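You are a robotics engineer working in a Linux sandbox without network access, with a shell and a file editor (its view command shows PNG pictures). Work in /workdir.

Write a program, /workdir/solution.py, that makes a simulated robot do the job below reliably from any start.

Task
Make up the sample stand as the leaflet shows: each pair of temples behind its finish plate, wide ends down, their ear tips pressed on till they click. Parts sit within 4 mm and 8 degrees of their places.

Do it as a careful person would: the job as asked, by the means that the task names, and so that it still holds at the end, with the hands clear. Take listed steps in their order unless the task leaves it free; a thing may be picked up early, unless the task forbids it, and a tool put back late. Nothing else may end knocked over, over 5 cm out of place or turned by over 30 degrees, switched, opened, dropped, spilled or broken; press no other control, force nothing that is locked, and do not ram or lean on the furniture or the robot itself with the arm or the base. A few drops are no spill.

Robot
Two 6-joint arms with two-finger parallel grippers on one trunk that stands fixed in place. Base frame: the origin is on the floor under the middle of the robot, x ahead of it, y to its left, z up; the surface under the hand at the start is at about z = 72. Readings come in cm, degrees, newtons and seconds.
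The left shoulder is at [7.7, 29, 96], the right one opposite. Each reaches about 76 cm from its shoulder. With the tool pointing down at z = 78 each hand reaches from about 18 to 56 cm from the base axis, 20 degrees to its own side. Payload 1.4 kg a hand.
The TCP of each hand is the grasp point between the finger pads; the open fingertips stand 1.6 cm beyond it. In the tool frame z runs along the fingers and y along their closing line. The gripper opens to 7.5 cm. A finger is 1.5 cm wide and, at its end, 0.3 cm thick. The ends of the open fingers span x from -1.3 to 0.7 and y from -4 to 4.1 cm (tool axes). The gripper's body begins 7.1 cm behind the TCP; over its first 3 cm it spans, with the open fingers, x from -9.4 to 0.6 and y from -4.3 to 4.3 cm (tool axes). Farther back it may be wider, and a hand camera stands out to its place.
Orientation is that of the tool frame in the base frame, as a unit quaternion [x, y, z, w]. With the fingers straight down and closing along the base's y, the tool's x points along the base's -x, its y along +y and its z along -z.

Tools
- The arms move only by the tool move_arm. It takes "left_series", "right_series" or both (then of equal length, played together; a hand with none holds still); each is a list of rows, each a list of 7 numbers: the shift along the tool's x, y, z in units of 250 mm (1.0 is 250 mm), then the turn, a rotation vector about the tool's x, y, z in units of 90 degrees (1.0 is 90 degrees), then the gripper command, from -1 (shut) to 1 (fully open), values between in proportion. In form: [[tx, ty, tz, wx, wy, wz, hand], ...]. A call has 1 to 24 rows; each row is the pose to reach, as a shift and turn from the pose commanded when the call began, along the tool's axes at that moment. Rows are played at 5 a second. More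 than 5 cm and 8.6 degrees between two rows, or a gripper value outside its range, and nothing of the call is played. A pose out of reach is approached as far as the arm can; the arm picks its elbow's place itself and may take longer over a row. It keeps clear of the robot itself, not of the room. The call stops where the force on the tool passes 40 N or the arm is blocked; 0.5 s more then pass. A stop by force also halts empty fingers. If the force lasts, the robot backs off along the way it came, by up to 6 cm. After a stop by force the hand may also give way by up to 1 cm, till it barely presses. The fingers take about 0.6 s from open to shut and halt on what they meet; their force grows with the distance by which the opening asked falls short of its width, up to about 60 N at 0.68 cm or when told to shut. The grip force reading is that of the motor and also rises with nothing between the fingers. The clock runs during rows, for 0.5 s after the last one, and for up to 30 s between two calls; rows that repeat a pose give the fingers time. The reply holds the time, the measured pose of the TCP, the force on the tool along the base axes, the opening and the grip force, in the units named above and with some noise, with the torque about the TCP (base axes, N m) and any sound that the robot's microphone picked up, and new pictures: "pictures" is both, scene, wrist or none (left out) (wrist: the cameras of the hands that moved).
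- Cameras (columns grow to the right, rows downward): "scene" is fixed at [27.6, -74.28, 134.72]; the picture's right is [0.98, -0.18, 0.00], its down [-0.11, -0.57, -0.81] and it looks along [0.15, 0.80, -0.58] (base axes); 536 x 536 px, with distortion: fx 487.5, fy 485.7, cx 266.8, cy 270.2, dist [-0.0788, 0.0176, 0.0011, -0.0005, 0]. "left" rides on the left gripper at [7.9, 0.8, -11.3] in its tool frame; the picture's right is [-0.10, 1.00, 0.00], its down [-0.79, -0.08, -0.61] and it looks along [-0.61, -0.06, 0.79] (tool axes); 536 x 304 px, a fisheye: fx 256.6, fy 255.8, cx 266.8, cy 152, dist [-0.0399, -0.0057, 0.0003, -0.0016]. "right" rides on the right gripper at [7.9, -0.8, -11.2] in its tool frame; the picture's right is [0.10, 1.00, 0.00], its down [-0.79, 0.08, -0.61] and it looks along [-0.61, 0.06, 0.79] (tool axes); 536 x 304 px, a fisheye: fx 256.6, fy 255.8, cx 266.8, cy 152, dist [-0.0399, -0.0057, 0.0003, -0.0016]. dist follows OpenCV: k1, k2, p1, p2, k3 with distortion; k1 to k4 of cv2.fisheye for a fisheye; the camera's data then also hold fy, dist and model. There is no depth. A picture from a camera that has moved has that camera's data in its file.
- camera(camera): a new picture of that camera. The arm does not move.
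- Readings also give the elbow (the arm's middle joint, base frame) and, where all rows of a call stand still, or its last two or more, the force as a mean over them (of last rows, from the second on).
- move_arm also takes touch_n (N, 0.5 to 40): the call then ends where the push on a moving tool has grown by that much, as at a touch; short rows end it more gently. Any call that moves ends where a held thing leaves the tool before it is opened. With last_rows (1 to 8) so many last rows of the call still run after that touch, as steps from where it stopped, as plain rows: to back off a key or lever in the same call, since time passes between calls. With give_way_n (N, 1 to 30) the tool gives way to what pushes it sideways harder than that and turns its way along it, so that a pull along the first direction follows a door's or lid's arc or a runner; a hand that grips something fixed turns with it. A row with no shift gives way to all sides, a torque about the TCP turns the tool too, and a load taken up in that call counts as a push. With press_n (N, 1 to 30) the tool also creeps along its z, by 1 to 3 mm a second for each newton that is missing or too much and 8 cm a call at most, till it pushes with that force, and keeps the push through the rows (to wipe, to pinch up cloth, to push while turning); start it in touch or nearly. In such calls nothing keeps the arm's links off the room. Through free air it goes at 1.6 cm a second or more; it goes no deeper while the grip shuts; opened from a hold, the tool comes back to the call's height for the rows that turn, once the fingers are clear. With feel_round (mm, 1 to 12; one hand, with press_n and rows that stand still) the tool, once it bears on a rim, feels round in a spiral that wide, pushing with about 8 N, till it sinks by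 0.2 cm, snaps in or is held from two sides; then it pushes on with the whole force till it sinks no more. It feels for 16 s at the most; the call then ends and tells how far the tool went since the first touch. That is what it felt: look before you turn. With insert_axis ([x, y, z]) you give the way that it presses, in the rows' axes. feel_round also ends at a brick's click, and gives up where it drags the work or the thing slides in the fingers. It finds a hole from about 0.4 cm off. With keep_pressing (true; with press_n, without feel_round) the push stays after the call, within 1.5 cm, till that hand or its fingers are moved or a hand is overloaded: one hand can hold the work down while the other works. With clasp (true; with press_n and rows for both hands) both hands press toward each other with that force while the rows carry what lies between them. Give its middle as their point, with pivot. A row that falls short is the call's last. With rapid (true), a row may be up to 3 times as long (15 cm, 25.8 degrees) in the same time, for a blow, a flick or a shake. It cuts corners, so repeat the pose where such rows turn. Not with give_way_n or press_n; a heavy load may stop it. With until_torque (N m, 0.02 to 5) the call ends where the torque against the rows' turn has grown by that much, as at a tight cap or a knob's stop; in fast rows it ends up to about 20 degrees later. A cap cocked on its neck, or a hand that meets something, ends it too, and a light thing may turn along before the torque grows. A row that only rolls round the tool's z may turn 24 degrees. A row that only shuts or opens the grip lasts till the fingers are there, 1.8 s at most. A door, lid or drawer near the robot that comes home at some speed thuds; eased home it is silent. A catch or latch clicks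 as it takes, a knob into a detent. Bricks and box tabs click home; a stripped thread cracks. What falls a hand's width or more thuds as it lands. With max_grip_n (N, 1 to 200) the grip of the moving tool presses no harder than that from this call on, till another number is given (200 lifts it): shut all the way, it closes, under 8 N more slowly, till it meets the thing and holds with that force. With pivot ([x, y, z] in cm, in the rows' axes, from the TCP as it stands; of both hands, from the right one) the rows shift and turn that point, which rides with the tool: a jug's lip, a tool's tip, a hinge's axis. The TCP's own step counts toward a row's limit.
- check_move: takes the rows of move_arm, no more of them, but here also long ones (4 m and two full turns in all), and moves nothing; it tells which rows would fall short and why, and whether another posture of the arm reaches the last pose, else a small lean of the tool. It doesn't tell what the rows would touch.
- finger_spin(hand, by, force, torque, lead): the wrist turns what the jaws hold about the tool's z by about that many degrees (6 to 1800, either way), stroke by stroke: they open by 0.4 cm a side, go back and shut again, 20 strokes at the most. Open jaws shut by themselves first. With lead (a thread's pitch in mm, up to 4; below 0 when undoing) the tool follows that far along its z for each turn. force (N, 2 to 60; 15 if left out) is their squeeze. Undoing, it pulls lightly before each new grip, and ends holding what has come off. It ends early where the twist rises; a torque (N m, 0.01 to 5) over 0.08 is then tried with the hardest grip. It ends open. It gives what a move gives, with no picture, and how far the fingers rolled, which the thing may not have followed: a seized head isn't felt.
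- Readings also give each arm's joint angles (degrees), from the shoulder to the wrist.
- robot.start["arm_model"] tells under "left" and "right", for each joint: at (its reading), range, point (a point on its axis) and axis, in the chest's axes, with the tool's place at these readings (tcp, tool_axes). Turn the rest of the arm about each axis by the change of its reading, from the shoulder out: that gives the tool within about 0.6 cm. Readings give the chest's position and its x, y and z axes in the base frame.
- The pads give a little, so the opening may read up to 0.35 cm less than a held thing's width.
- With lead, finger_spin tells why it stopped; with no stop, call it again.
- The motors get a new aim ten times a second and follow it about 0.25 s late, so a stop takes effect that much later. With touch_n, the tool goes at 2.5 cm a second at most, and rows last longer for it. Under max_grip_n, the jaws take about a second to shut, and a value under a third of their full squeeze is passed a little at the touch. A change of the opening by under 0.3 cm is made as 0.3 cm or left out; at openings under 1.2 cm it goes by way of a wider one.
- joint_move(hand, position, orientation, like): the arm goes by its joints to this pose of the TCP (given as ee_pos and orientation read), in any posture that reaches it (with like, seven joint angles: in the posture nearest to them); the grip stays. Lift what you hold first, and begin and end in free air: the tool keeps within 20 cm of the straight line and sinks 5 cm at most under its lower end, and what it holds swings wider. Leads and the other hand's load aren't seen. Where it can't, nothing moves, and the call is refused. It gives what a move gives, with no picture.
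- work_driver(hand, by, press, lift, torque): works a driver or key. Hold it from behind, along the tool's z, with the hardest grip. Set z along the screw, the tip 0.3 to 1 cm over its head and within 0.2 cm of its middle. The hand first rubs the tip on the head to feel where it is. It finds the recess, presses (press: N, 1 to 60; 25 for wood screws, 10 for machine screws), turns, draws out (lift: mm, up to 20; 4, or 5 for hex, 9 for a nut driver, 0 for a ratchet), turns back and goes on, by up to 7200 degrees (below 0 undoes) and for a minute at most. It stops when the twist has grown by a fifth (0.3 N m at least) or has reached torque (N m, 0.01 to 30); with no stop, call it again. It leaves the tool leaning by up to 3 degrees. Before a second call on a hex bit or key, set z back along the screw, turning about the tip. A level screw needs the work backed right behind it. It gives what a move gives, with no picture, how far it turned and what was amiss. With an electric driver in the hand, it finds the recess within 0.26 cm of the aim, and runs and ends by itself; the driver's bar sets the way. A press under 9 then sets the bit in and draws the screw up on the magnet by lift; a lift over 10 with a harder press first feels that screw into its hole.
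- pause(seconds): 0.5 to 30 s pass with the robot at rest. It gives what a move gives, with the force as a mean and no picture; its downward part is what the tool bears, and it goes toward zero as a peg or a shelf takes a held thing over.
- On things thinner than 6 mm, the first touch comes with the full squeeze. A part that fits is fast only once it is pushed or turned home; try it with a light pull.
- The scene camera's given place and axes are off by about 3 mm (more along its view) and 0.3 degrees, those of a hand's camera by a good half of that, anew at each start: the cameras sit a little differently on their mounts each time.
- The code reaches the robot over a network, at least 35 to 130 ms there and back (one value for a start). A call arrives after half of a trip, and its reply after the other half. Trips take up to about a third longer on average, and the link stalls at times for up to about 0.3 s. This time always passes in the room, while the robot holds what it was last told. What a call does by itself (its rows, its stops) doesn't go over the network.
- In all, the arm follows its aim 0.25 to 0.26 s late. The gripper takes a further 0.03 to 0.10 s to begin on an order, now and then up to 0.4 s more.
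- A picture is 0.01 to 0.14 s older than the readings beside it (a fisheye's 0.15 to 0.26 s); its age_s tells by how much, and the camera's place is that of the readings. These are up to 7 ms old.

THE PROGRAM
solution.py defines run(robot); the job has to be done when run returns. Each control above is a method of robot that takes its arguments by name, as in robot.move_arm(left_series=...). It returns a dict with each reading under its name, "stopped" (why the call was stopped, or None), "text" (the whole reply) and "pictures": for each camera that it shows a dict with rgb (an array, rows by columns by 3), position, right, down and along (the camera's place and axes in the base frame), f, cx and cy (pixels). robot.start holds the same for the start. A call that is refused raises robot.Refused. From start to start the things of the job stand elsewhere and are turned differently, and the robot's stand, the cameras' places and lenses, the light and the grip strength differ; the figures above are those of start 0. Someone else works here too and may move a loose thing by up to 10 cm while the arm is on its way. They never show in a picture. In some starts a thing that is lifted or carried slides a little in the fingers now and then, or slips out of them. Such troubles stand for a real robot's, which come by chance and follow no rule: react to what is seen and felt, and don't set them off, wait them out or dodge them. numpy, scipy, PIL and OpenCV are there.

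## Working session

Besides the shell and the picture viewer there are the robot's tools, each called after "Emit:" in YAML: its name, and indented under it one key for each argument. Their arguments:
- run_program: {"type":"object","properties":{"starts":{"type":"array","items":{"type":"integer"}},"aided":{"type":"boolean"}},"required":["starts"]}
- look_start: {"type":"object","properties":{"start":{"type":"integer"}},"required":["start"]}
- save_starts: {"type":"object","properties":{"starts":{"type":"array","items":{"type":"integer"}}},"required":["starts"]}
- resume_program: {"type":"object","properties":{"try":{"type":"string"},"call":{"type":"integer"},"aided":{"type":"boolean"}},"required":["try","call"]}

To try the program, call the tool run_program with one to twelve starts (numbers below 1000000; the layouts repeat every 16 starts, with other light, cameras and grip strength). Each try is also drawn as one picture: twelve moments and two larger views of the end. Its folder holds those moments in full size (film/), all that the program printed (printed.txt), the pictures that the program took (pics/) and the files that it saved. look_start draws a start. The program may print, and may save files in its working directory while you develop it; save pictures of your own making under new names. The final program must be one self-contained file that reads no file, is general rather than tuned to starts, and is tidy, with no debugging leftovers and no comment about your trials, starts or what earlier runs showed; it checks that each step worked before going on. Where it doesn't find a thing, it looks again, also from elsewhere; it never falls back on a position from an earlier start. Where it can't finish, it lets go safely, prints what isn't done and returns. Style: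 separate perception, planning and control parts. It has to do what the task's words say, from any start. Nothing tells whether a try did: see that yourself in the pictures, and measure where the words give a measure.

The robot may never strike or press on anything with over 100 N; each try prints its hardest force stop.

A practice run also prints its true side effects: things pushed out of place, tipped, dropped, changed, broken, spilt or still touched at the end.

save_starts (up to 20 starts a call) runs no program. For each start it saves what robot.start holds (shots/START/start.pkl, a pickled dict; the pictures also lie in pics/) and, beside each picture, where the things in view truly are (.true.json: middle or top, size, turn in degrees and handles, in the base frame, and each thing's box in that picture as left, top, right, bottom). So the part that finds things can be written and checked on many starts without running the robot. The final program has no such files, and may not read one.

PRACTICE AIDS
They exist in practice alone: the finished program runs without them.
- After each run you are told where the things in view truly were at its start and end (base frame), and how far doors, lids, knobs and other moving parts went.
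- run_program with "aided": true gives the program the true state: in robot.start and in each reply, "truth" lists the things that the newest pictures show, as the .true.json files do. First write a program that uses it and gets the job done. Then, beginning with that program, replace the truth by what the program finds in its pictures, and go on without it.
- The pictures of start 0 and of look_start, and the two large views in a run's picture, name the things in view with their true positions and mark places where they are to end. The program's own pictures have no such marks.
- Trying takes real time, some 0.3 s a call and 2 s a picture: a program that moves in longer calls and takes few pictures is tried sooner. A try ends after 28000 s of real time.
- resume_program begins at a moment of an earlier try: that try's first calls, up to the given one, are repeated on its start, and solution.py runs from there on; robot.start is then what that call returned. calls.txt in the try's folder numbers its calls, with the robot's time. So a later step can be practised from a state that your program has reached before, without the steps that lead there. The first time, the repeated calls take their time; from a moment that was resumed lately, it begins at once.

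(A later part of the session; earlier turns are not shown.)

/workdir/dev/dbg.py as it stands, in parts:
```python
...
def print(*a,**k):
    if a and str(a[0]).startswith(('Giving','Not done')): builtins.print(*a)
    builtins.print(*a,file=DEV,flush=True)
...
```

Emit:
run_program:
  starts: [224,225,226,227,228,229,230,231,232,233,234,235]

```text
start 224: the program ran to its end; ended at 1683 s after 1201 calls; force stops 0; side effects: none; picture: runs/044_start224/film.png
truly, at the start (base frame, cm): sample stand middle [53.5, 2.6, 73.9], turned -85.0 degrees; gold finish plate middle [60.9, -21.5, 74.8], turned -84.0 degrees; gold temple middle [45.3, 30.0, 78.4], turned -67.0 degrees; gold temple middle [42.9, 25.5, 78.4], turned -67.0 degrees; nickel finish plate middle [56.9, -21.9, 74.8], turned -84.0 degrees; nickel temple middle [40.7, 31.5, 78.4], turned -67.0 degrees; nickel temple middle [47.8, 24.1, 78.4], turned -67.0 degrees; copper finish plate middle [61.4, -26.9, 74.8], turned -84.0 degrees; copper temple middle [44.1, 22.5, 78.4], turned -67.0 degrees; copper temple middle [44.1, 32.9, 78.4], turned -67.0 degrees; black finish plate middle [57.5, -27.3, 74.8], turned -84.0 degrees; black temple middle [46.6, 27.1, 78.4], turned -67.0 degrees; black temple middle [42.0, 28.6, 78.4], turned -67.0 degrees; brown ear tip middle [35.4, -23.6, 76.0], turned -56.0 degrees; brown ear tip middle [40.5, -24.0, 76.0], turned -56.0 degrees; blue ear tip middle [36.9, -18.7, 76.0], turned -56.0 degrees
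truly, at the end (base frame, cm): sample stand middle [53.5, 2.6, 73.9], turned -85.0 degrees; gold finish plate middle [50.0, 13.2, 75.6], turned -85.0 degrees; gold temple middle [55.1, 15.2, 79.2], turned -85.0 degrees; gold temple middle [55.4, 12.0, 79.2], turned -85.0 degrees; nickel finish plate middle [50.6, 6.0, 75.6], turned -86.0 degrees; nickel temple middle [55.8, 4.8, 79.2], turned -85.0 degrees; nickel temple middle [55.6, 8.0, 79.2], turned -85.0 degrees; copper finish plate middle [51.2, -1.2, 75.6], turned -85.0 degrees; copper temple middle [56.7, -2.3, 79.2], turned -85.0 degrees; copper temple middle [56.3, 0.9, 79.2], turned -85.0 degrees; black finish plate middle [51.9, -8.4, 75.6], turned -86.0 degrees; black temple middle [57.0, -6.3, 79.2], turned -85.0 degrees; black temple middle [57.1, -9.5, 79.2], turned -83.0 degrees; brown ear tip middle [55.1, 15.2, 84.4], turned -85.0 degrees; brown ear tip middle [55.4, 12.0, 84.4], turned -84.0 degrees; blue ear tip middle [55.7, 4.8, 84.4], turned -85.0 degrees
Trying again: the stand is not where it was
Trying again: the red ear tip did not go in

start 225: the program ran to its end; ended at 1849 s after 1174 calls; force stops 0; side effects: none; picture: runs/044_start225/film.png
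truly, at the start (base frame, cm): sample stand middle [48.6, 8.2, 73.9], turned -96.0 degrees; gold finish plate middle [54.0, -13.1, 74.8], turned -56.0 degrees; gold temple middle [46.7, 34.1, 78.4], turned -77.0 degrees; gold temple middle [43.5, 30.1, 78.4], turned -77.0 degrees; nickel finish plate middle [50.7, -15.4, 74.8], turned -56.0 degrees; nickel temple middle [42.4, 36.5, 78.4], turned -77.0 degrees; nickel temple middle [48.1, 27.9, 78.4], turned -77.0 degrees; copper finish plate middle [57.0, -17.6, 74.8], turned -56.0 degrees; copper temple middle [44.2, 27.0, 78.4], turned -77.0 degrees; copper temple middle [46.0, 37.3, 78.4], turned -77.0 degrees; black finish plate middle [53.7, -19.8, 74.8], turned -56.0 degrees; black temple middle [47.4, 31.0, 78.4], turned -77.0 degrees; black temple middle [43.1, 33.3, 78.4], turned -77.0 degrees; brown ear tip middle [32.8, -12.7, 76.0], turned -97.0 degrees; brown ear tip middle [36.4, -16.3, 76.0], turned -97.0 degrees; blue ear tip middle [37.1, -10.0, 76.0], turned -97.0 degrees
truly, at the end (base frame, cm): sample stand middle [48.7, 8.2, 73.9], turned -96.0 degrees; gold finish plate middle [47.1, 19.3, 75.6], turned -95.0 degrees; gold temple middle [52.0, 17.2, 79.2], turned -96.0 degrees; gold temple middle [52.5, 20.3, 79.2], turned -95.0 degrees; nickel finish plate middle [46.4, 12.1, 75.6], turned -96.0 degrees; nickel temple middle [51.6, 13.2, 79.2], turned -96.0 degrees; nickel temple middle [51.5, 10.0, 79.2], turned -96.0 degrees; copper finish plate middle [45.7, 4.9, 75.6], turned -96.0 degrees; copper temple middle [51.2, 6.0, 79.2], turned -98.0 degrees; copper temple middle [50.7, 2.8, 79.2], turned -96.0 degrees; black finish plate middle [45.0, -2.2, 75.6], turned -96.0 degrees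; black temple middle [50.3, -1.2, 79.2], turned -95.0 degrees; brown ear tip middle [52.6, 20.3, 84.4], turned -95.0 degrees; brown ear tip middle [52.0, 17.2, 84.4], turned -96.0 degrees; blue ear tip middle [51.6, 13.2, 84.4], turned -96.0 degrees; blue ear tip middle [51.5, 10.0, 84.4], turned -96.0 degrees

start 226: the program ran to its end; ended at 2625 s after 1718 calls; force stops 0; side effects: none; picture: runs/044_start226/film.png
truly, at the start (base frame, cm): sample stand middle [47.5, 1.9, 73.9], turned -78.0 degrees; gold finish plate middle [61.4, -21.5, 74.8], turned -109.0 degrees; gold temple middle [51.1, 28.6, 78.4], turned -85.0 degrees; gold temple middle [47.4, 25.0, 78.4], turned -85.0 degrees; nickel finish plate middle [57.6, -20.2, 74.8], turned -109.0 degrees; nickel temple middle [47.2, 31.5, 78.4], turned -85.0 degrees; nickel temple middle [51.6, 22.2, 78.4], turned -85.0 degrees; copper finish plate middle [59.6, -26.6, 74.8], turned -109.0 degrees; copper temple middle [47.6, 21.9, 78.4], turned -85.0 degrees; copper temple middle [50.8, 31.8, 78.4], turned -85.0 degrees; black finish plate middle [55.8, -25.3, 74.8], turned -109.0 degrees; black temple middle [51.4, 25.4, 78.4], turned -85.0 degrees; black temple middle [47.4, 28.3, 78.4], turned -85.0 degrees; brown ear tip middle [43.1, -21.1, 76.0], turned -82.0 degrees; brown ear tip middle [47.5, -23.7, 76.0], turned -82.0 degrees; blue ear tip middle [46.6, -17.4, 76.0], turned -82.0 degrees
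truly, at the end (base frame, cm): sample stand middle [47.5, 1.9, 73.9], turned -78.0 degrees; gold finish plate middle [42.7, 12.0, 75.6], turned -78.0 degrees; gold temple middle [47.4, 14.6, 79.2], turned -79.0 degrees; gold temple middle [48.0, 11.5, 79.2], turned -79.0 degrees; nickel finish plate middle [44.2, 5.0, 75.6], turned -79.0 degrees; nickel temple middle [48.9, 7.5, 79.2], turned -78.0 degrees; nickel temple middle [49.5, 4.4, 79.2], turned -78.0 degrees; copper finish plate middle [45.7, -2.1, 75.6], turned -78.0 degrees; black finish plate middle [47.2, -9.2, 75.6], turned -79.0 degrees; black temple middle [51.8, -6.6, 79.2], turned -79.0 degrees; black temple middle [52.5, -9.7, 79.2], turned -78.0 degrees; brown ear tip middle [47.4, 14.6, 84.4], turned -79.0 degrees; brown ear tip middle [48.0, 11.4, 84.4], turned -79.0 degrees; blue ear tip middle [48.8, 7.5, 84.4], turned -78.0 degrees; blue ear tip middle [49.4, 4.4, 84.4], turned -77.0 degrees; green ear tip middle [50.9, -2.6, 84.4], turned -78.0 degrees
Trying again: the green ear tip went past its temple
Trying again: the green ear tip did not go in
Trying again: the green ear tip did not go in
Trying again: the green ear tip went past its temple
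Trying again: the green ear tip did not go in

start 227: the program ran to its end; ended at 2065 s after 1364 calls; force stops 0; side effects: none; picture: runs/044_start227/film.png
truly, at the start (base frame, cm): sample stand middle [52.1, 5.8, 73.9], turned -90.0 degrees; gold finish plate middle [56.8, -17.2, 74.8], turned -114.0 degrees; gold temple middle [51.2, 33.4, 78.4], turned -85.0 degrees; gold temple middle [47.5, 29.9, 78.4], turned -85.0 degrees; nickel finish plate middle [53.1, -15.5, 74.8], turned -114.0 degrees; nickel temple middle [47.4, 36.3, 78.4], turned -85.0 degrees; nickel temple middle [51.8, 27.0, 78.4], turned -85.0 degrees; copper finish plate middle [54.5, -22.1, 74.8], turned -114.0 degrees; copper temple middle [47.8, 26.7, 78.4], turned -85.0 degrees; copper temple middle [51.0, 36.6, 78.4], turned -85.0 degrees; black finish plate middle [50.9, -20.4, 74.8], turned -114.0 degrees; black temple middle [51.5, 30.2, 78.4], turned -85.0 degrees; black temple middle [47.6, 33.1, 78.4], turned -85.0 degrees; brown ear tip middle [39.0, -17.2, 76.0], turned -98.0 degrees; brown ear tip middle [42.5, -21.0, 76.0], turned -98.0 degrees; blue ear tip middle [43.4, -14.6, 76.0], turned -98.0 degrees
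truly, at the end (base frame, cm): sample stand middle [52.1, 5.8, 73.9], turned -90.0 degrees; gold finish plate middle [49.4, 16.5, 75.6], turned -90.0 degrees; gold temple middle [54.5, 18.1, 79.2], turned -90.0 degrees; gold temple middle [54.5, 15.0, 79.2], turned -90.0 degrees; nickel finish plate middle [49.4, 9.3, 75.6], turned -90.0 degrees; nickel temple middle [54.6, 11.0, 79.2], turned -89.0 degrees; nickel temple middle [54.6, 7.8, 79.2], turned -90.0 degrees; copper finish plate middle [49.5, 2.1, 75.6], turned -89.0 degrees; copper temple middle [54.5, 3.8, 79.2], turned -90.0 degrees; copper temple middle [54.6, 0.6, 79.2], turned -90.0 degrees; black finish plate middle [49.5, -5.1, 75.6], turned -90.0 degrees; black temple middle [54.8, -3.4, 79.2], turned -89.0 degrees; black temple middle [54.6, -6.6, 79.2], turned -90.0 degrees; brown ear tip middle [54.5, 18.1, 84.4], turned -90.0 degrees; brown ear tip middle [54.4, 15.0, 84.4], turned -88.0 degrees; blue ear tip middle [54.5, 11.0, 84.4], turned -89.0 degrees

start 228: the program ran to its end; ended at 2002 s after 1411 calls; force stops 0; side effects: none; picture: runs/044_start228/film.png
truly, at the start (base frame, cm): sample stand middle [52.0, -3.5, 73.9], turned -103.0 degrees; gold finish plate middle [63.9, -25.4, 74.8], turned -84.0 degrees; gold temple middle [49.7, 21.9, 78.4], turned -121.0 degrees; gold temple middle [44.6, 21.2, 78.4], turned -121.0 degrees; nickel finish plate middle [59.9, -25.9, 74.8], turned -84.0 degrees; nickel temple middle [48.2, 26.5, 78.4], turned -121.0 degrees; nickel temple middle [46.4, 16.4, 78.4], turned -121.0 degrees; copper finish plate middle [64.5, -30.8, 74.8], turned -84.0 degrees; copper temple middle [42.9, 18.5, 78.4], turned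 -121.0 degrees; copper temple middle [51.4, 24.6, 78.4], turned -121.0 degrees; black finish plate middle [60.5, -31.2, 74.8], turned -84.0 degrees; black temple middle [48.0, 19.1, 78.4], turned -121.0 degrees; black temple middle [46.6, 23.8, 78.4], turned -121.0 degrees; brown ear tip middle [42.3, -26.9, 76.0], turned -113.0 degrees; brown ear tip middle [44.7, -31.4, 76.0], turned -113.0 degrees; blue ear tip middle [47.2, -25.5, 76.0], turned -113.0 degrees
truly, at the end (base frame, cm): sample stand middle [52.0, -3.5, 73.9], turned -103.0 degrees; gold finish plate middle [51.9, 7.7, 75.6], turned -103.0 degrees; gold temple middle [57.3, 8.1, 79.2], turned -109.0 degrees; gold temple middle [56.5, 5.0, 79.2], turned -106.0 degrees; nickel finish plate middle [50.3, 0.6, 75.6], turned -103.0 degrees; nickel temple middle [55.1, -2.1, 79.2], turned -103.0 degrees; nickel temple middle [55.6, 1.1, 79.2], turned -103.0 degrees; copper finish plate middle [48.7, -6.4, 75.6], turned -103.0 degrees; copper temple middle [54.3, -6.0, 79.2], turned -102.0 degrees; copper temple middle [53.4, -9.1, 79.2], turned -103.0 degrees; black finish plate middle [47.1, -13.4, 75.6], turned -103.0 degrees; black temple middle [52.5, -13.0, 79.2], turned -103.0 degrees; black temple middle [51.7, -16.1, 79.2], turned -103.0 degrees; brown ear tip middle [57.3, 8.1, 84.4], turned -109.0 degrees; brown ear tip middle [56.3, 5.0, 84.4], turned -105.0 degrees; blue ear tip middle [55.3, -2.2, 84.4], turned -102.0 degrees
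Trying again: the green ear tip went past its temple

start 229: the program ran to its end; ended at 2657 s after 1737 calls; force stops 0; side effects: none; picture: runs/044_start229/film.png
truly, at the start (base frame, cm): sample stand middle [64.0, 3.4, 73.9], turned -85.0 degrees; gold finish plate middle [69.2, -20.5, 74.8], turned -115.0 degrees; gold temple middle [50.4, 22.3, 78.4], turned -75.0 degrees; gold temple middle [47.4, 18.1, 78.4], turned -75.0 degrees; nickel finish plate middle [65.6, -18.8, 74.8], turned -115.0 degrees; nickel temple middle [46.0, 24.4, 78.4], turned -75.0 degrees; nickel temple middle [52.1, 16.1, 78.4], turned -75.0 degrees; copper finish plate middle [66.9, -25.3, 74.8], turned -115.0 degrees; copper temple middle [48.2, 15.1, 78.4], turned -75.0 degrees; copper temple middle [49.5, 25.4, 78.4], turned -75.0 degrees; black finish plate middle [63.3, -23.6, 74.8], turned -115.0 degrees; black temple middle [51.2, 19.2, 78.4], turned -75.0 degrees; black temple middle [46.9, 21.3, 78.4], turned -75.0 degrees; brown ear tip middle [42.6, -16.8, 76.0], turned -98.0 degrees; brown ear tip middle [46.1, -20.5, 76.0], turned -98.0 degrees; blue ear tip middle [47.0, -14.2, 76.0], turned -98.0 degrees
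truly, at the end (base frame, cm): sample stand middle [56.0, -4.4, 73.9], turned -88.0 degrees; gold finish plate middle [52.9, 6.3, 75.6], turned -88.0 degrees; gold temple middle [57.9, 8.1, 79.2], turned -88.0 degrees; gold temple middle [58.1, 4.9, 79.2], turned -88.0 degrees; nickel finish plate middle [53.2, -0.9, 75.6], turned -88.0 degrees; nickel temple middle [58.3, -2.3, 79.2], turned -88.0 degrees; nickel temple middle [58.4, 0.9, 79.2], turned -89.0 degrees; copper finish plate middle [53.5, -8.1, 75.6], turned -88.0 degrees; copper temple middle [58.7, -9.5, 79.2], turned -85.0 degrees; copper temple middle [58.6, -6.3, 79.2], turned -84.0 degrees; black finish plate middle [53.8, -15.3, 75.6], turned -89.0 degrees; black temple middle [58.8, -13.5, 79.2], turned -85.0 degrees; black temple middle [59.2, -16.7, 79.2], turned -87.0 degrees; brown ear tip middle [57.8, 8.1, 84.4], turned -88.0 degrees; brown ear tip middle [58.0, 4.9, 84.4], turned -88.0 degrees; blue ear tip middle [58.5, 0.9, 84.4], turned -89.0 degrees
Trying again: the stand does not follow the fingers
Trying again: the stand does not follow the fingers
Trying again: the red ear tip went past its temple
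Trying again: the right hand does not reach that far

start 230: the program ran to its end; ended at 2108 s after 1301 calls; force stops 0; side effects: none; picture: runs/044_start230/film.png
truly, at the start (base frame, cm): sample stand middle [41.4, 1.5, 73.9], turned 163.0 degrees; gold finish plate middle [53.1, -15.8, 74.8], turned -90.0 degrees; gold temple middle [51.1, 25.8, 78.4], turned -94.0 degrees; gold temple middle [46.9, 22.8, 78.4], turned -94.0 degrees; nickel finish plate middle [49.1, -15.8, 74.8], turned -90.0 degrees; nickel temple middle [47.7, 29.2, 78.4], turned -94.0 degrees; nickel temple middle [50.7, 19.4, 78.4], turned -94.0 degrees; copper finish plate middle [53.1, -21.2, 74.8], turned -90.0 degrees; copper temple middle [46.7, 19.6, 78.4], turned -94.0 degrees; copper temple middle [51.3, 29.0, 78.4], turned -94.0 degrees; black finish plate middle [49.1, -21.2, 74.8], turned -90.0 degrees; black temple middle [50.9, 22.6, 78.4], turned -94.0 degrees; black temple middle [47.5, 26.0, 78.4], turned -94.0 degrees; brown ear tip middle [35.3, -16.1, 76.0], turned -78.0 degrees; brown ear tip middle [39.9, -18.4, 76.0], turned -78.0 degrees; blue ear tip middle [38.5, -12.2, 76.0], turned -78.0 degrees
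truly, at the end (base frame, cm): sample stand middle [36.9, 9.7, 73.9], turned -89.0 degrees; gold finish plate middle [34.0, 20.4, 75.6], turned -90.0 degrees; gold temple middle [39.0, 22.1, 79.2], turned -89.0 degrees; gold temple middle [39.1, 18.9, 79.2], turned -88.0 degrees; nickel finish plate middle [34.2, 13.2, 75.6], turned -89.0 degrees; nickel temple middle [39.3, 11.8, 79.2], turned -88.0 degrees; nickel temple middle [39.5, 15.0, 79.2], turned -88.0 degrees; copper finish plate middle [34.4, 6.0, 75.6], turned -89.0 degrees; copper temple middle [39.4, 7.8, 79.2], turned -89.0 degrees; copper temple middle [39.5, 4.6, 79.2], turned -89.0 degrees; black finish plate middle [34.6, -1.2, 75.6], turned -89.0 degrees; black temple middle [39.7, -2.6, 79.2], turned -89.0 degrees; brown ear tip middle [38.9, 22.1, 84.4], turned -89.0 degrees; brown ear tip middle [39.1, 18.9, 84.4], turned -88.0 degrees; blue ear tip middle [39.7, 15.0, 84.4], turned -88.0 degrees; blue ear tip middle [39.2, 11.8, 84.4], turned -88.0 degrees

start 231: the program ran to its end; ended at 2598 s after 1739 calls; force stops 0; side effects: none; picture: runs/044_start231/film.png
truly, at the start (base frame, cm): sample stand middle [61.1, 1.8, 73.9], turned -89.0 degrees; gold finish plate middle [63.3, -20.2, 74.8], turned -73.0 degrees; gold temple middle [39.6, 25.3, 78.4], turned -93.0 degrees; nickel finish plate middle [59.5, -21.4, 74.8], turned -73.0 degrees; nickel temple middle [40.3, 31.6, 78.4], turned -93.0 degrees; nickel temple middle [43.5, 21.9, 78.4], turned -93.0 degrees; copper finish plate middle [64.8, -25.4, 74.8], turned -73.0 degrees; copper temple middle [44.0, 31.5, 78.4], turned -93.0 degrees; black finish plate middle [61.0, -26.6, 74.8],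 turned -73.0 degrees; black temple middle [40.2, 28.4, 78.4], turned -93.0 degrees; brown ear tip middle [47.6, -11.0, 76.0], turned -95.0 degrees; brown ear tip middle [51.3, -14.5, 76.0], turned -95.0 degrees; blue ear tip middle [51.9, -8.1, 76.0], turned -95.0 degrees; blue ear tip middle [47.0, -17.3, 76.0], turned -95.0 degrees; green ear tip middle [47.9, -7.8, 76.0], turned -95.0 degrees; green ear tip middle [51.6, -11.3, 76.0], turned -95.0 degrees
truly, at the end (base frame, cm): sample stand middle [55.3, 16.0, 73.9], turned -94.0 degrees; gold finish plate middle [53.5, 27.0, 75.6], turned -94.0 degrees; gold temple middle [58.7, 25.0, 79.2], turned -95.0 degrees; gold temple middle [58.9, 28.2, 79.2], turned -93.0 degrees; nickel finish plate middle [53.0, 19.8, 75.6], turned -94.0 degrees; nickel temple middle [58.4, 21.0, 79.2], turned -97.0 degrees; nickel temple middle [57.9, 17.8, 79.2], turned -98.0 degrees; copper finish plate middle [52.4, 12.6, 75.6], turned -94.0 degrees; copper temple middle [57.7, 13.8, 79.2], turned -96.0 degrees; copper temple middle [57.6, 10.6, 79.2], turned -97.0 degrees; black finish plate middle [51.9, 5.4, 75.6], turned -95.0 degrees; black temple middle [57.2, 6.6, 79.2], turned -95.0 degrees; black temple middle [56.9, 3.5, 79.2], turned -95.0 degrees; brown ear tip middle [59.1, 28.1, 84.4], turned -93.0 degrees; brown ear tip middle [58.8, 25.0, 84.4], turned -95.0 degrees; blue ear tip middle [58.6, 21.0, 84.4], turned -97.0 degrees
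Trying again: the stand does not follow the fingers
Trying again: the green ear tip did not go in

start 232: the program ran to its end; ended at 3107 s after 2029 calls; force stops 0; side effects: none; picture: runs/044_start232/film.png
truly, at the start (base frame, cm): sample stand middle [63.2, -2.8, 73.9], turned -85.0 degrees; gold finish plate middle [66.8, -26.3, 74.8], turned -71.0 degrees; gold temple middle [51.5, 22.8, 78.4], turned -86.0 degrees; gold temple middle [47.7, 19.4, 78.4], turned -86.0 degrees; nickel finish plate middle [63.1, -27.7, 74.8], turned -71.0 degrees; nickel temple middle [47.7, 25.8, 78.4], turned -86.0 degrees; nickel temple middle [51.9, 16.4, 78.4], turned -86.0 degrees; copper finish plate middle [68.6, -31.4, 74.8], turned -71.0 degrees; copper temple middle [47.9, 16.2, 78.4], turned -86.0 degrees; copper temple middle [51.3, 26.0, 78.4], turned -86.0 degrees; black finish plate middle [64.9, -32.8, 74.8], turned -71.0 degrees; black temple middle [51.7, 19.6, 78.4], turned -86.0 degrees; black temple middle [47.9, 22.6, 78.4], turned -86.0 degrees; brown ear tip middle [45.4, -17.1, 76.0], turned -67.0 degrees; brown ear tip middle [50.4, -18.5, 76.0], turned -67.0 degrees; blue ear tip middle [47.9, -12.6, 76.0], turned -67.0 degrees
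truly, at the end (base frame, cm): sample stand middle [56.9, -4.9, 73.9], turned -73.0 degrees; gold finish plate middle [51.2, 4.7, 75.6], turned -73.0 degrees; gold temple middle [55.6, 7.7, 79.2], turned -73.0 degrees; gold temple middle [56.5, 4.6, 79.2], turned -73.0 degrees; nickel finish plate middle [53.3, -2.2, 75.6], turned -73.0 degrees; nickel temple middle [58.6, -2.3, 79.2], turned -73.0 degrees; nickel temple middle [57.7, 0.8, 79.2], turned -73.0 degrees; copper finish plate middle [55.4, -9.0, 75.6], turned -73.0 degrees; copper temple middle [60.8, -9.1, 79.2], turned -71.0 degrees; copper temple middle [59.7, -6.1, 79.2], turned -74.0 degrees; black finish plate middle [57.6, -16.0, 75.6], turned -74.0 degrees; black temple middle [62.9, -16.0, 79.2], turned -77.0 degrees; black temple middle [62.2, -12.8, 79.2], turned -73.0 degrees; brown ear tip middle [56.4, 4.6, 84.4], turned -73.0 degrees; brown ear tip middle [55.5, 7.7, 84.4], turned -73.0 degrees; blue ear tip middle [58.5, -2.3, 84.4], turned -73.0 degrees
Trying again: the blue ear tip went past its temple
Giving up: a part still leans in its slot
Not done: the final check

start 233: the program ran to its end; ended at 1862 s after 1246 calls; force stops 0; side effects: none; picture: runs/044_start233/film.png
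truly, at the start (base frame, cm): sample stand middle [51.6, 12.2, 73.9], turned 52.0 degrees; gold finish plate middle [64.5, -9.6, 74.8], turned -77.0 degrees; gold temple middle [59.8, 37.8, 78.4], turned -104.0 degrees; gold temple middle [55.1, 35.6, 78.4], turned -104.0 degrees; nickel finish plate middle [60.6, -10.5, 74.8], turned -77.0 degrees; nickel temple middle [57.0, 41.7, 78.4], turned -104.0 degrees; nickel temple middle [58.2, 31.5, 78.4], turned -104.0 degrees; copper finish plate middle [65.7, -14.9, 74.8], turned -77.0 degrees; copper temple middle [54.4, 32.5, 78.4], turned -104.0 degrees; copper temple middle [60.5, 40.9, 78.4], turned -104.0 degrees; black finish plate middle [61.8, -15.8, 74.8], turned -77.0 degrees; black temple middle [59.0, 34.6, 78.4], turned -104.0 degrees; black temple middle [56.2, 38.6, 78.4], turned -104.0 degrees; brown ear tip middle [44.9, -10.5, 76.0], turned -103.0 degrees; brown ear tip middle [48.1, -14.5, 76.0], turned -103.0 degrees; blue ear tip middle [49.5, -8.3, 76.0], turned -103.0 degrees
truly, at the end (base frame, cm): sample stand middle [43.8, 14.7, 73.9], turned -85.0 degrees; gold finish plate middle [40.2, 25.2, 75.6], turned -84.0 degrees; gold temple middle [45.2, 27.3, 79.2], turned -85.0 degrees; gold temple middle [45.7, 24.1, 79.2], turned -85.0 degrees; nickel finish plate middle [40.9, 18.0, 75.6], turned -85.0 degrees; nickel temple middle [45.8, 20.1, 79.2], turned -85.0 degrees; nickel temple middle [46.1, 16.9, 79.2], turned -85.0 degrees; copper finish plate middle [41.5, 10.8, 75.6], turned -85.0 degrees; copper temple middle [46.8, 9.7, 79.2], turned -85.0 degrees; copper temple middle [46.7, 13.0, 79.2], turned -85.0 degrees; black finish plate middle [42.2, 3.7, 75.6], turned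 -86.0 degrees; black temple middle [47.1, 5.8, 79.2], turned -85.0 degrees; black temple middle [47.4, 2.6, 79.2], turned -85.0 degrees; brown ear tip middle [45.1, 27.3, 84.4], turned -85.0 degrees; brown ear tip middle [45.8, 24.1, 84.4], turned -85.0 degrees; blue ear tip middle [45.7, 20.1, 84.4], turned -85.0 degrees
Trying again: the stand is not where it was

start 234: the program ran to its end; ended at 2074 s after 1289 calls; force stops 0; side effects: none; picture: runs/044_start234/film.png
truly, at the start (base frame, cm): sample stand middle [48.1, 7.1, 73.9], turned -47.0 degrees; gold finish plate middle [58.1, -13.7, 74.8], turned -88.0 degrees; gold temple middle [46.7, 32.1, 78.4], turned -106.0 degrees; nickel finish plate middle [54.1, -13.9, 74.8], turned -88.0 degrees; nickel temple middle [48.8, 38.2, 78.4], turned -106.0 degrees; nickel temple middle [49.7, 28.0, 78.4], turned -106.0 degrees; copper finish plate middle [58.2, -19.1, 74.8], turned -88.0 degrees; copper temple middle [45.8, 29.1, 78.4], turned -106.0 degrees; copper temple middle [52.3, 37.2, 78.4], turned -106.0 degrees; black finish plate middle [54.2, -19.3, 74.8], turned -88.0 degrees; black temple middle [47.9, 35.1, 78.4], turned -106.0 degrees; brown ear tip middle [39.1, -15.5, 76.0], turned -118.0 degrees; brown ear tip middle [41.2, -20.2, 76.0], turned -118.0 degrees; blue ear tip middle [44.2, -14.6, 76.0], turned -118.0 degrees; blue ear tip middle [36.1, -21.2, 76.0], turned -118.0 degrees; green ear tip middle [40.6, -12.7, 76.0], turned -118.0 degrees
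truly, at the end (base frame, cm): sample stand middle [47.1, 7.0, 73.9], turned -87.0 degrees; gold finish plate middle [44.0, 17.6, 75.6], turned -88.0 degrees; gold temple middle [49.0, 19.5, 79.2], turned -87.0 degrees; gold temple middle [49.4, 16.4, 79.2], turned -88.0 degrees; nickel finish plate middle [44.3, 10.5, 75.6], turned -87.0 degrees; nickel temple middle [49.4, 12.3, 79.2], turned -87.0 degrees; nickel temple middle [49.5, 9.1, 79.2], turned -87.0 degrees; copper finish plate middle [44.7, 3.3, 75.6], turned -88.0 degrees; copper temple middle [49.7, 5.1, 79.2], turned -87.0 degrees; copper temple middle [49.8, 1.9, 79.2], turned -87.0 degrees; black finish plate middle [45.0, -3.9, 75.6], turned -88.0 degrees; black temple middle [50.2, -5.3, 79.2], turned -87.0 degrees; brown ear tip middle [48.9, 19.5, 84.4], turned -87.0 degrees; brown ear tip middle [49.6, 16.6, 84.4], turned -88.0 degrees; blue ear tip middle [49.3, 12.3, 84.4], turned -87.0 degrees; blue ear tip middle [49.5, 9.1, 84.4], turned -89.0 degrees

start 235: the program ran to its end; ended at 1645 s after 1016 calls; force stops 0; side effects: none; picture: runs/044_start235/film.png
truly, at the start (base frame, cm): sample stand middle [43.9, -3.6, 73.9], turned -83.0 degrees; gold finish plate middle [48.1, -26.6, 74.8], turned -92.0 degrees; gold temple middle [40.4, 24.3, 78.4], turned -101.0 degrees; gold temple middle [35.9, 21.9, 78.4], turned -101.0 degrees; nickel finish plate middle [44.1, -26.5, 74.8], turned -92.0 degrees; nickel temple middle [37.5, 28.1, 78.4], turned -101.0 degrees; nickel temple middle [39.2, 18.0, 78.4], turned -101.0 degrees; copper finish plate middle [47.9, -32.0, 74.8], turned -92.0 degrees; copper temple middle [35.3, 18.7, 78.4], turned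 -101.0 degrees; copper temple middle [41.0, 27.4, 78.4], turned -101.0 degrees; black finish plate middle [43.9, -31.9, 74.8], turned -92.0 degrees; black temple middle [39.8, 21.1, 78.4], turned -101.0 degrees; black temple middle [36.9, 25.0, 78.4], turned -101.0 degrees; brown ear tip middle [25.8, -18.4, 76.0], turned -61.0 degrees; brown ear tip middle [30.8, -19.2, 76.0], turned -61.0 degrees; blue ear tip middle [27.7, -13.6, 76.0], turned -61.0 degrees
truly, at the end (base frame, cm): sample stand middle [43.9, -3.6, 73.9], turned -83.0 degrees; gold finish plate middle [40.1, 6.8, 75.6], turned -83.0 degrees; gold temple middle [45.6, 5.8, 79.2], turned -83.0 degrees; gold temple middle [45.0, 9.0, 79.2], turned -83.0 degrees; nickel finish plate middle [40.9, -0.3, 75.6], turned -84.0 degrees; nickel temple middle [45.8, 1.8, 79.2], turned -83.0 degrees; nickel temple middle [46.2, -1.6, 79.2], turned -83.0 degrees; copper finish plate middle [41.8, -7.5, 75.6], turned -83.0 degrees; copper temple middle [46.9, -5.3, 79.2], turned -83.0 degrees; copper temple middle [47.0, -8.5, 79.2], turned -83.0 degrees; black finish plate middle [42.6, -14.7, 75.6], turned -83.0 degrees; black temple middle [47.8, -15.6, 79.2], turned -83.0 degrees; black temple middle [47.5, -12.5, 79.2], turned -83.0 degrees; brown ear tip middle [45.7, 5.9, 84.4], turned -84.0 degrees; brown ear tip middle [44.9, 9.0, 84.4], turned -84.0 degrees; blue ear tip middle [45.7, 1.8, 84.4], turned -83.0 degrees
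Trying again: the black temple is not to be seen where it should be
```

```bash
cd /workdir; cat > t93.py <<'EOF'
import numpy as np
D={224:"53.5 2.6 -85|P 50.0 13.2 -85,T 55.1 15.2 -85,T 55.4 12.0 -85,P 50.6 6.0 -86,T 55.8 4.8 -85,T 55.6 8.0 -85,P 51.2 -1.2 -85,T 56.7 -2.3 -85,T 56.3 0.9 -85,P 51.9 -8.4 -86,T 57.0 -6.3 -85,T 57.1 -9.5 -83,E 55.1 15.2 -85,E 55.4 12.0 -84,E 55.7 4.8 -85",
225:"48.7 8.2 -96|P 47.1 19.3 -95,T 52.0 17.2 -96,T 52.5 20.3 -95,P 46.4 12.1 -96,T 51.6 13.2 -96,T 51.5 10.0 -96,P 45.7 4.9 -96,T 51.2 6.0 -98,T 50.7 2.8 -96,P 45.0 -2.2 -96,T 50.3 -1.2 -95,E 52.6 20.3 -95,E 52.0 17.2 -96,E 51.6 13.2 -96,E 51.5 10.0 -96",
226:"47.5 1.9 -78|P 42.7 12.0 -78,T 47.4 14.6 -79,T 48.0 11.5 -79,P 44.2 5.0 -79,T 48.9 7.5 -78,T 49.5 4.4 -78,P 45.7 -2.1 -78,P 47.2 -9.2 -79,T 51.8 -6.6 -79,T 52.5 -9.7 -78,E 47.4 14.6 -79,E 48.0 11.4 -79,E 48.8 7.5 -78,E 49.4 4.4 -77,E 50.9 -2.6 -78",
227:"52.1 5.8 -90|P 49.4 16.5 -90,T 54.5 18.1 -90,T 54.5 15.0 -90,P 49.4 9.3 -90,T 54.6 11.0 -89,T 54.6 7.8 -90,P 49.5 2.1 -89,T 54.5 3.8 -90,T 54.6 0.6 -90,P 49.5 -5.1 -90,T 54.8 -3.4 -89,T 54.6 -6.6 -90,E 54.5 18.1 -90,E 54.4 15.0 -88,E 54.5 11.0 -89",
228:"52.0 -3.5 -103|P 51.9 7.7 -103,T 57.3 8.1 -109,T 56.5 5.0 -106,P 50.3 0.6 -103,T 55.1 -2.1 -103,T 55.6 1.1 -103,P 48.7 -6.4 -103,T 54.3 -6.0 -102,T 53.4 -9.1 -103,P 47.1 -13.4 -103,T 52.5 -13.0 -103,T 51.7 -16.1 -103,E 57.3 8.1 -109,E 56.3 5.0 -105,E 55.3 -2.2 -102",
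229:"56.0 -4.4 -88|P 52.9 6.3 -88,T 57.9 8.1 -88,T 58.1 4.9 -88,P 53.2 -0.9 -88,T 58.3 -2.3 -88,T 58.4 0.9 -89,P 53.5 -8.1 -88,T 58.7 -9.5 -85,T 58.6 -6.3 -84,P 53.8 -15.3 -89,T 58.8 -13.5 -85,T 59.2 -16.7 -87,E 57.8 8.1 -88,E 58.0 4.9 -88,E 58.5 0.9 -89",
230:"36.9 9.7 -89|P 34.0 20.4 -90,T 39.0 22.1 -89,T 39.1 18.9 -88,P 34.2 13.2 -89,T 39.3 11.8 -88,T 39.5 15.0 -88,P 34.4 6.0 -89,T 39.4 7.8 -89,T 39.5 4.6 -89,P 34.6 -1.2 -89,T 39.7 -2.6 -89,E 38.9 22.1 -89,E 39.1 18.9 -88,E 39.7 15.0 -88,E 39.2 11.8 -88",
231:"55.3 16.0 -94|P 53.5 27.0 -94,T 58.7 25.0 -95,T 58.9 28.2 -93,P 53.0 19.8 -94,T 58.4 21.0 -97,T 57.9 17.8 -98,P 52.4 12.6 -94,T 57.7 13.8 -96,T 57.6 10.6 -97,P 51.9 5.4 -95,T 57.2 6.6 -95,T 56.9 3.5 -95,E 59.1 28.1 -93,E 58.8 25.0 -95,E 58.6 21.0 -97",
232:"56.9 -4.9 -73|P 51.2 4.7 -73,T 55.6 7.7 -73,T 56.5 4.6 -73,P 53.3 -2.2 -73,T 58.6 -2.3 -73,T 57.7 0.8 -73,P 55.4 -9.0 -73,T 60.8 -9.1 -71,T 59.7 -6.1 -74,P 57.6 -16.0 -74,T 62.9 -16.0 -77,T 62.2 -12.8 -73,E 56.4 4.6 -73,E 55.5 7.7 -73,E 58.5 -2.3 -73",
233:"43.8 14.7 -85|P 40.2 25.2 -84,T 45.2 27.3 -85,T 45.7 24.1 -85,P 40.9 18.0 -85,T 45.8 20.1 -85,T 46.1 16.9 -85,P 41.5 10.8 -85,T 46.8 9.7 -85,T 46.7 13.0 -85,P 42.2 3.7 -86,T 47.1 5.8 -85,T 47.4 2.6 -85,E 45.1 27.3 -85,E 45.8 24.1 -85,E 45.7 20.1 -85",
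234:"47.1 7.0 -87|P 44.0 17.6 -88,T 49.0 19.5 -87,T 49.4 16.4 -88,P 44.3 10.5 -87,T 49.4 12.3 -87,T 49.5 9.1 -87,P 44.7 3.3 -88,T 49.7 5.1 -87,T 49.8 1.9 -87,P 45.0 -3.9 -88,T 50.2 -5.3 -87,E 48.9 19.5 -87,E 49.6 16.6 -88,E 49.3 12.3 -87,E 49.5 9.1 -89",
235:"43.9 -3.6 -83|P 40.1 6.8 -83,T 45.6 5.8 -83,T 45.0 9.0 -83,P 40.9 -0.3 -84,T 45.8 1.8 -83,T 46.2 -1.6 -83,P 41.8 -7.5 -83,T 46.9 -5.3 -83,T 47.0 -8.5 -83,P 42.6 -14.7 -83,T 47.8 -15.6 -83,T 47.5 -12.5 -83,E 45.7 5.9 -84,E 44.9 9.0 -84,E 45.7 1.8 -83"}
cols=np.array([-10.8,-3.6,3.6,10.8]);tx=np.sort(np.r_[cols-1.6,cols+1.6])
for s,t in D.items():
    a,b=t.split('|');x,y,yaw=map(float,a.split());it=[p.split() for p in b.split(',')]
    K=np.array([i[0] for i in it]);V=np.array([[float(v) for v in i[1:]] for i in it])
    def loc(x,y,yaw):
        c,n=np.cos(np.radians(yaw)),np.sin(np.radians(yaw));return (V[:,:2]-(x,y))@np.array([[c,-n],[n,c]])
    L=loc(x,y,yaw);G=np.array([(cols[abs(cols-l[0]).argmin()],-2.6) if k=='P' else (tx[abs(tx-l[0]).argmin()],2.6) for k,l in zip(K,L)])
    # the stand's pose is rounded: refine within the rounding on the plates (y) and everything (x)
    best=min(((dx,dy,da) for dx in np.linspace(-.05,.05,5) for dy in np.linspace(-.05,.05,5) for da in np.linspace(-.5,.5,11)),key=lambda d:((loc(x+d[0],y+d[1],yaw+d[2])-G)[K=='P']**2).sum()+((loc(x+d[0],y+d[1],yaw+d[2])-G)[:,0]**2).sum())
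    O=10*(loc(x+best[0],y+best[1],yaw+best[2])-G);n=np.linalg.norm(O,axis=1);raw=10*np.linalg.norm(L-G,axis=1)
    o=np.argsort(G[:,0])
    print(s,'max mm P %.1f T %.1f E %.1f (raw E %.1f) twist %d'%(*(n[K==k].max() for k in 'PTE'),raw[K=='E'].max(),abs(V[:,2]-yaw).max()),'| T dy',' '.join('%+.1f'%O[i,1] for i in o if K[i]=='T'),'| E dy',' '.join('%+.1f'%O[i,1] for i in o if K[i]=='E'))
EOF
python t93.py; tail -3 runs/044_start232/calls.txt
```

```text
224 max mm P 0.5 T 1.5 E 2.4 (raw E 2.2) twist 2 | T dy +0.6 +0.8 -0.6 -1.4 +0.1 +1.3 +0.8 -1.0 | E dy +0.6 +0.8 -2.4
225 max mm P 0.5 T 1.6 E 1.6 (raw E 2.8) twist 2 | T dy +0.6 -1.4 -1.5 +0.7 +1.6 -0.3 -0.4 | E dy +1.6 -1.4 -1.5 +0.7
226 max mm P 0.6 T 1.6 E 2.4 (raw E 2.3) twist 1 | T dy -0.9 -1.4 -0.9 -1.4 -1.6 -1.1 | E dy -0.9 -1.6 -1.8 -2.4 -2.1
227 max mm P 0.5 T 1.7 E 1.7 (raw E 3.0) twist 2 | T dy -0.4 -0.7 -0.0 -0.3 -1.7 -1.0 +0.7 -1.6 | E dy -0.4 -1.7 -1.0
228 max mm P 0.5 T 1.8 E 3.2 (raw E 3.3) twist 6 | T dy -0.1 -1.1 -1.2 +1.0 +1.8 -0.1 -0.2 -1.1 | E dy -0.1 -3.0 +3.2
229 max mm P 0.2 T 1.7 E 2.5 (raw E 3.7) twist 4 | T dy -1.5 -0.8 +0.6 -1.7 -0.3 -0.6 -1.2 +1.5 | E dy -2.5 -1.8 +1.6
230 max mm P 0.2 T 1.8 E 3.4 (raw E 3.9) twist 1 | T dy -1.8 -1.6 +1.4 -1.5 -1.5 -1.3 -1.2 | E dy -2.8 -1.6 +3.4 -2.5
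231 max mm P 0.4 T 1.4 E 3.2 (raw E 3.5) twist 4 | T dy +0.8 +1.2 +1.2 -1.4 -0.4 +1.0 -0.0 -0.7 | E dy +2.8 +2.2 +3.2
232 max mm P 0.8 T 2.4 E 2.7 (raw E 3.1) twist 4 | T dy -1.0 -1.5 -1.2 -1.7 -2.4 -0.7 +1.8 -0.9 | E dy -1.9 -2.4 -2.7
233 max mm P 0.5 T 2.0 E 3.0 (raw E 2.4) twist 1 | T dy +0.1 +2.0 -0.7 -0.8 +1.5 -0.6 -1.2 -1.3 | E dy -0.9 +3.0 -1.7
234 max mm P 0.6 T 1.7 E 4.5 (raw E 4.7) twist 2 | T dy -0.9 +1.6 -0.4 -1.0 -1.0 -1.5 -1.0 | E dy -1.9 +3.7 -1.4 -1.0
235 max mm P 0.7 T 2.8 E 2.4 (raw E 3.4) twist 1 | T dy -1.1 +1.2 -1.4 -1.3 +1.4 -1.3 -0.9 -1.5 | E dy -2.1 +2.3 -2.4
2027 3101.4 s move_arm
2028 3102.2 s joint_move
2029 3107.4 s move_arm
```

View /workdir/runs/044_start232/film.png

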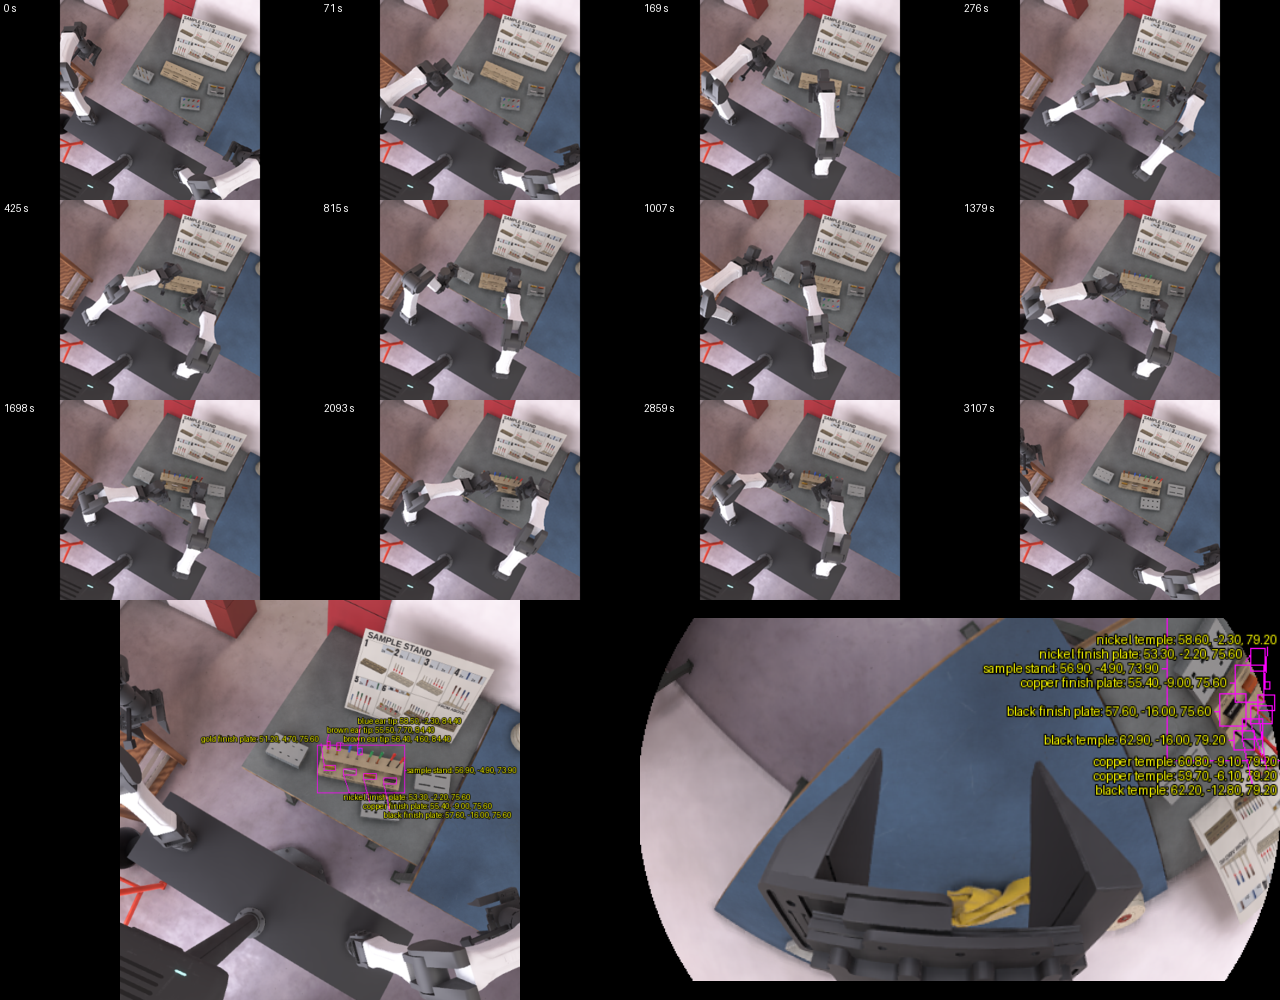

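```bash
cd /workdir; cat >> t93.py <<'EOF'
    print('      T dx',' '.join('%+.1f'%O[i,0] for i in o if K[i]=='T'),'| E dx',' '.join('%+.1f'%O[i,0] for i in o if K[i]=='E'),'| P dx',' '.join('%+.1f'%O[i,0] for i in o if K[i]=='P'))
EOF
python t93.py | grep -v "^2" | cat -n; for s in 234 235; do ls runs/044_start$s/pics | grep png | sort -n | tail -26 | tr '\n' ' '; echo; done; cat fin.py | head -30
```

```text
     1	      T dx +0.1 +0.2 +0.3 +0.3 -0.4 -0.2 -0.1 -0.1 | E dx +0.1 +0.2 +0.2 | P dx -0.4 -0.2 +0.1 +0.4
     2	      T dx +0.3 -0.3 -0.1 -0.2 -0.1 +0.2 +0.4 | E dx +0.2 -0.3 -0.1 -0.2 | P dx -0.5 -0.1 +0.2 -0.4
     3	      T dx +0.0 -0.4 +0.6 +0.2 +0.5 +0.3 | E dx +0.0 +0.6 +0.4 -0.1 -0.5 | P dx -0.2 -0.6 -0.1 +0.5
     4	      T dx +0.7 -0.3 -0.3 -0.3 -0.3 -0.3 -0.3 -0.3 | E dx +0.7 -0.3 -0.3 | P dx +0.3 +0.3 +0.3 +0.3
     5	      T dx -0.3 -0.3 -0.3 +0.0 -0.2 +0.0 +0.1 +0.1 | E dx -0.3 +0.1 +0.6 | P dx -0.5 +0.3 +0.1 -0.1
     6	      T dx -0.1 -0.1 +0.0 -0.0 +0.0 +0.1 +0.1 +0.2 | E dx -0.2 -0.1 +0.1 | P dx -0.1 -0.1 -0.0 +0.0
     7	      T dx +0.3 +0.4 -0.6 -0.6 -0.6 -0.6 -0.6 | E dx +0.3 +0.4 -0.5 -0.6 | P dx +0.0 +0.1 +0.1 +0.1
     8	      T dx -0.4 -0.3 -0.2 +0.1 +0.1 +0.1 +0.3 -0.6 | E dx +0.5 -0.4 -0.3 | P dx -0.3 -0.2 +0.1 +0.3
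     9	      T dx +0.1 +0.4 +0.3 +0.5 +0.1 -0.0 -0.5 +0.1 | E dx -0.2 +0.1 +0.2 | P dx -0.1 -0.0 -0.8 +0.5
    10	      T dx -0.3 -0.0 -0.1 +0.0 -0.6 +0.4 -0.5 -0.4 | E dx -0.4 +0.1 -0.2 | P dx -0.1 +0.2 +0.4 -0.2
    11	      T dx +0.1 -0.8 +0.2 +0.2 +0.2 +0.3 +0.4 | E dx +0.0 -2.7 +0.1 +0.2 | P dx +0.6 -0.3 -0.2 -0.2
    12	      T dx -0.2 +0.3 +0.2 +2.5 +0.0 -0.1 +0.2 -0.6 | E dx -0.3 -0.6 +0.1 | P dx +0.0 -0.5 +0.0 +0.5
1296_left.png 1299_right.png 1301_left.png 1303_right.png 1305_left.png 1307_right.png 1309_left.png 1311_right.png 1313_left.png 1315_right.png 1317_left.png 1319_right.png 1321_left.png 1323_right.png 1325_left.png 1327_right.png 1329_left.png 1331_right.png 1333_left.png 1335_right.png 1337_left.png 1339_right.png 1341_left.png 1343_right.png 1346_left.png 1348_right.png 
1014_left.png 1016_left.png 1022_left.png 1025_right.png 1027_left.png 1029_right.png 1031_left.png 1033_right.png 1035_left.png 1037_right.png 1039_left.png 1041_right.png 1043_left.png 1045_right.png 1048_left.png 1050_right.png 1052_left.png 1054_right.png 1056_left.png 1058_right.png 1060_left.png 1062_right.png 1064_left.png 1066_right.png 1068_left.png 1070_right.png 
"""final truth offsets in stand frame: python fin.py RUN"""
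import glob,sys,pickle,numpy as np
np.set_printoptions(precision=1,suppress=True,linewidth=200)
COL=dict(gold=-10.8,nickel=-3.6,copper=3.6,black=10.8,brown=-10.8,blue=-3.6,green=3.6,red=10.8)
for d in sorted(glob.glob('runs/%s*'%sys.argv[1])):
    last={};S=None
    with open(d+'/log.pkl','rb') as f:
        while True:
            try: e=pickle.load(f)
            except Exception: break
            T=e.get('r',{}).get('truth') if isinstance(e.get('r'),dict) else None
            if not T: continue
            s=[t for t in T if t['name']=='sample stand']
            if s: S=s[0]
            if not S: continue
            a=np.radians(S['yaw']);R=np.array([[np.cos(a),-np.sin(a),0],[np.sin(a),np.cos(a),0],[0,0,1]])
            for t in T:
                c=t['name'].split()[0]
                if c not in COL: continue
                p=(np.array(t['centre'])-S['centre'])@R
                if abs(p[0]-COL[c])<2.6 and abs(p[1])<4 and p[2]<11:
                    x=COL[c]+(0 if 'plate' in t['name'] else 1.6*np.sign(p[0]-COL[c]))
                    last[t['name'].split()[-1],round(x,1)]=(10*(p-(x,-2.6 if 'plate' in t['name'] else 2.6,dict(plate=1.7,temple=5.3,tip=10.5)[t['name'].split()[-1]])),t['tilt'])
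    print(d)
    for k in('temple','tip','plate'):
        print('  %6s'%k,' '.join('%3.0f,%2.0f,%1.0f/%d'%(*v[0],v[1]) for kk,v in sorted(last.items()) if kk[0]==k))
```

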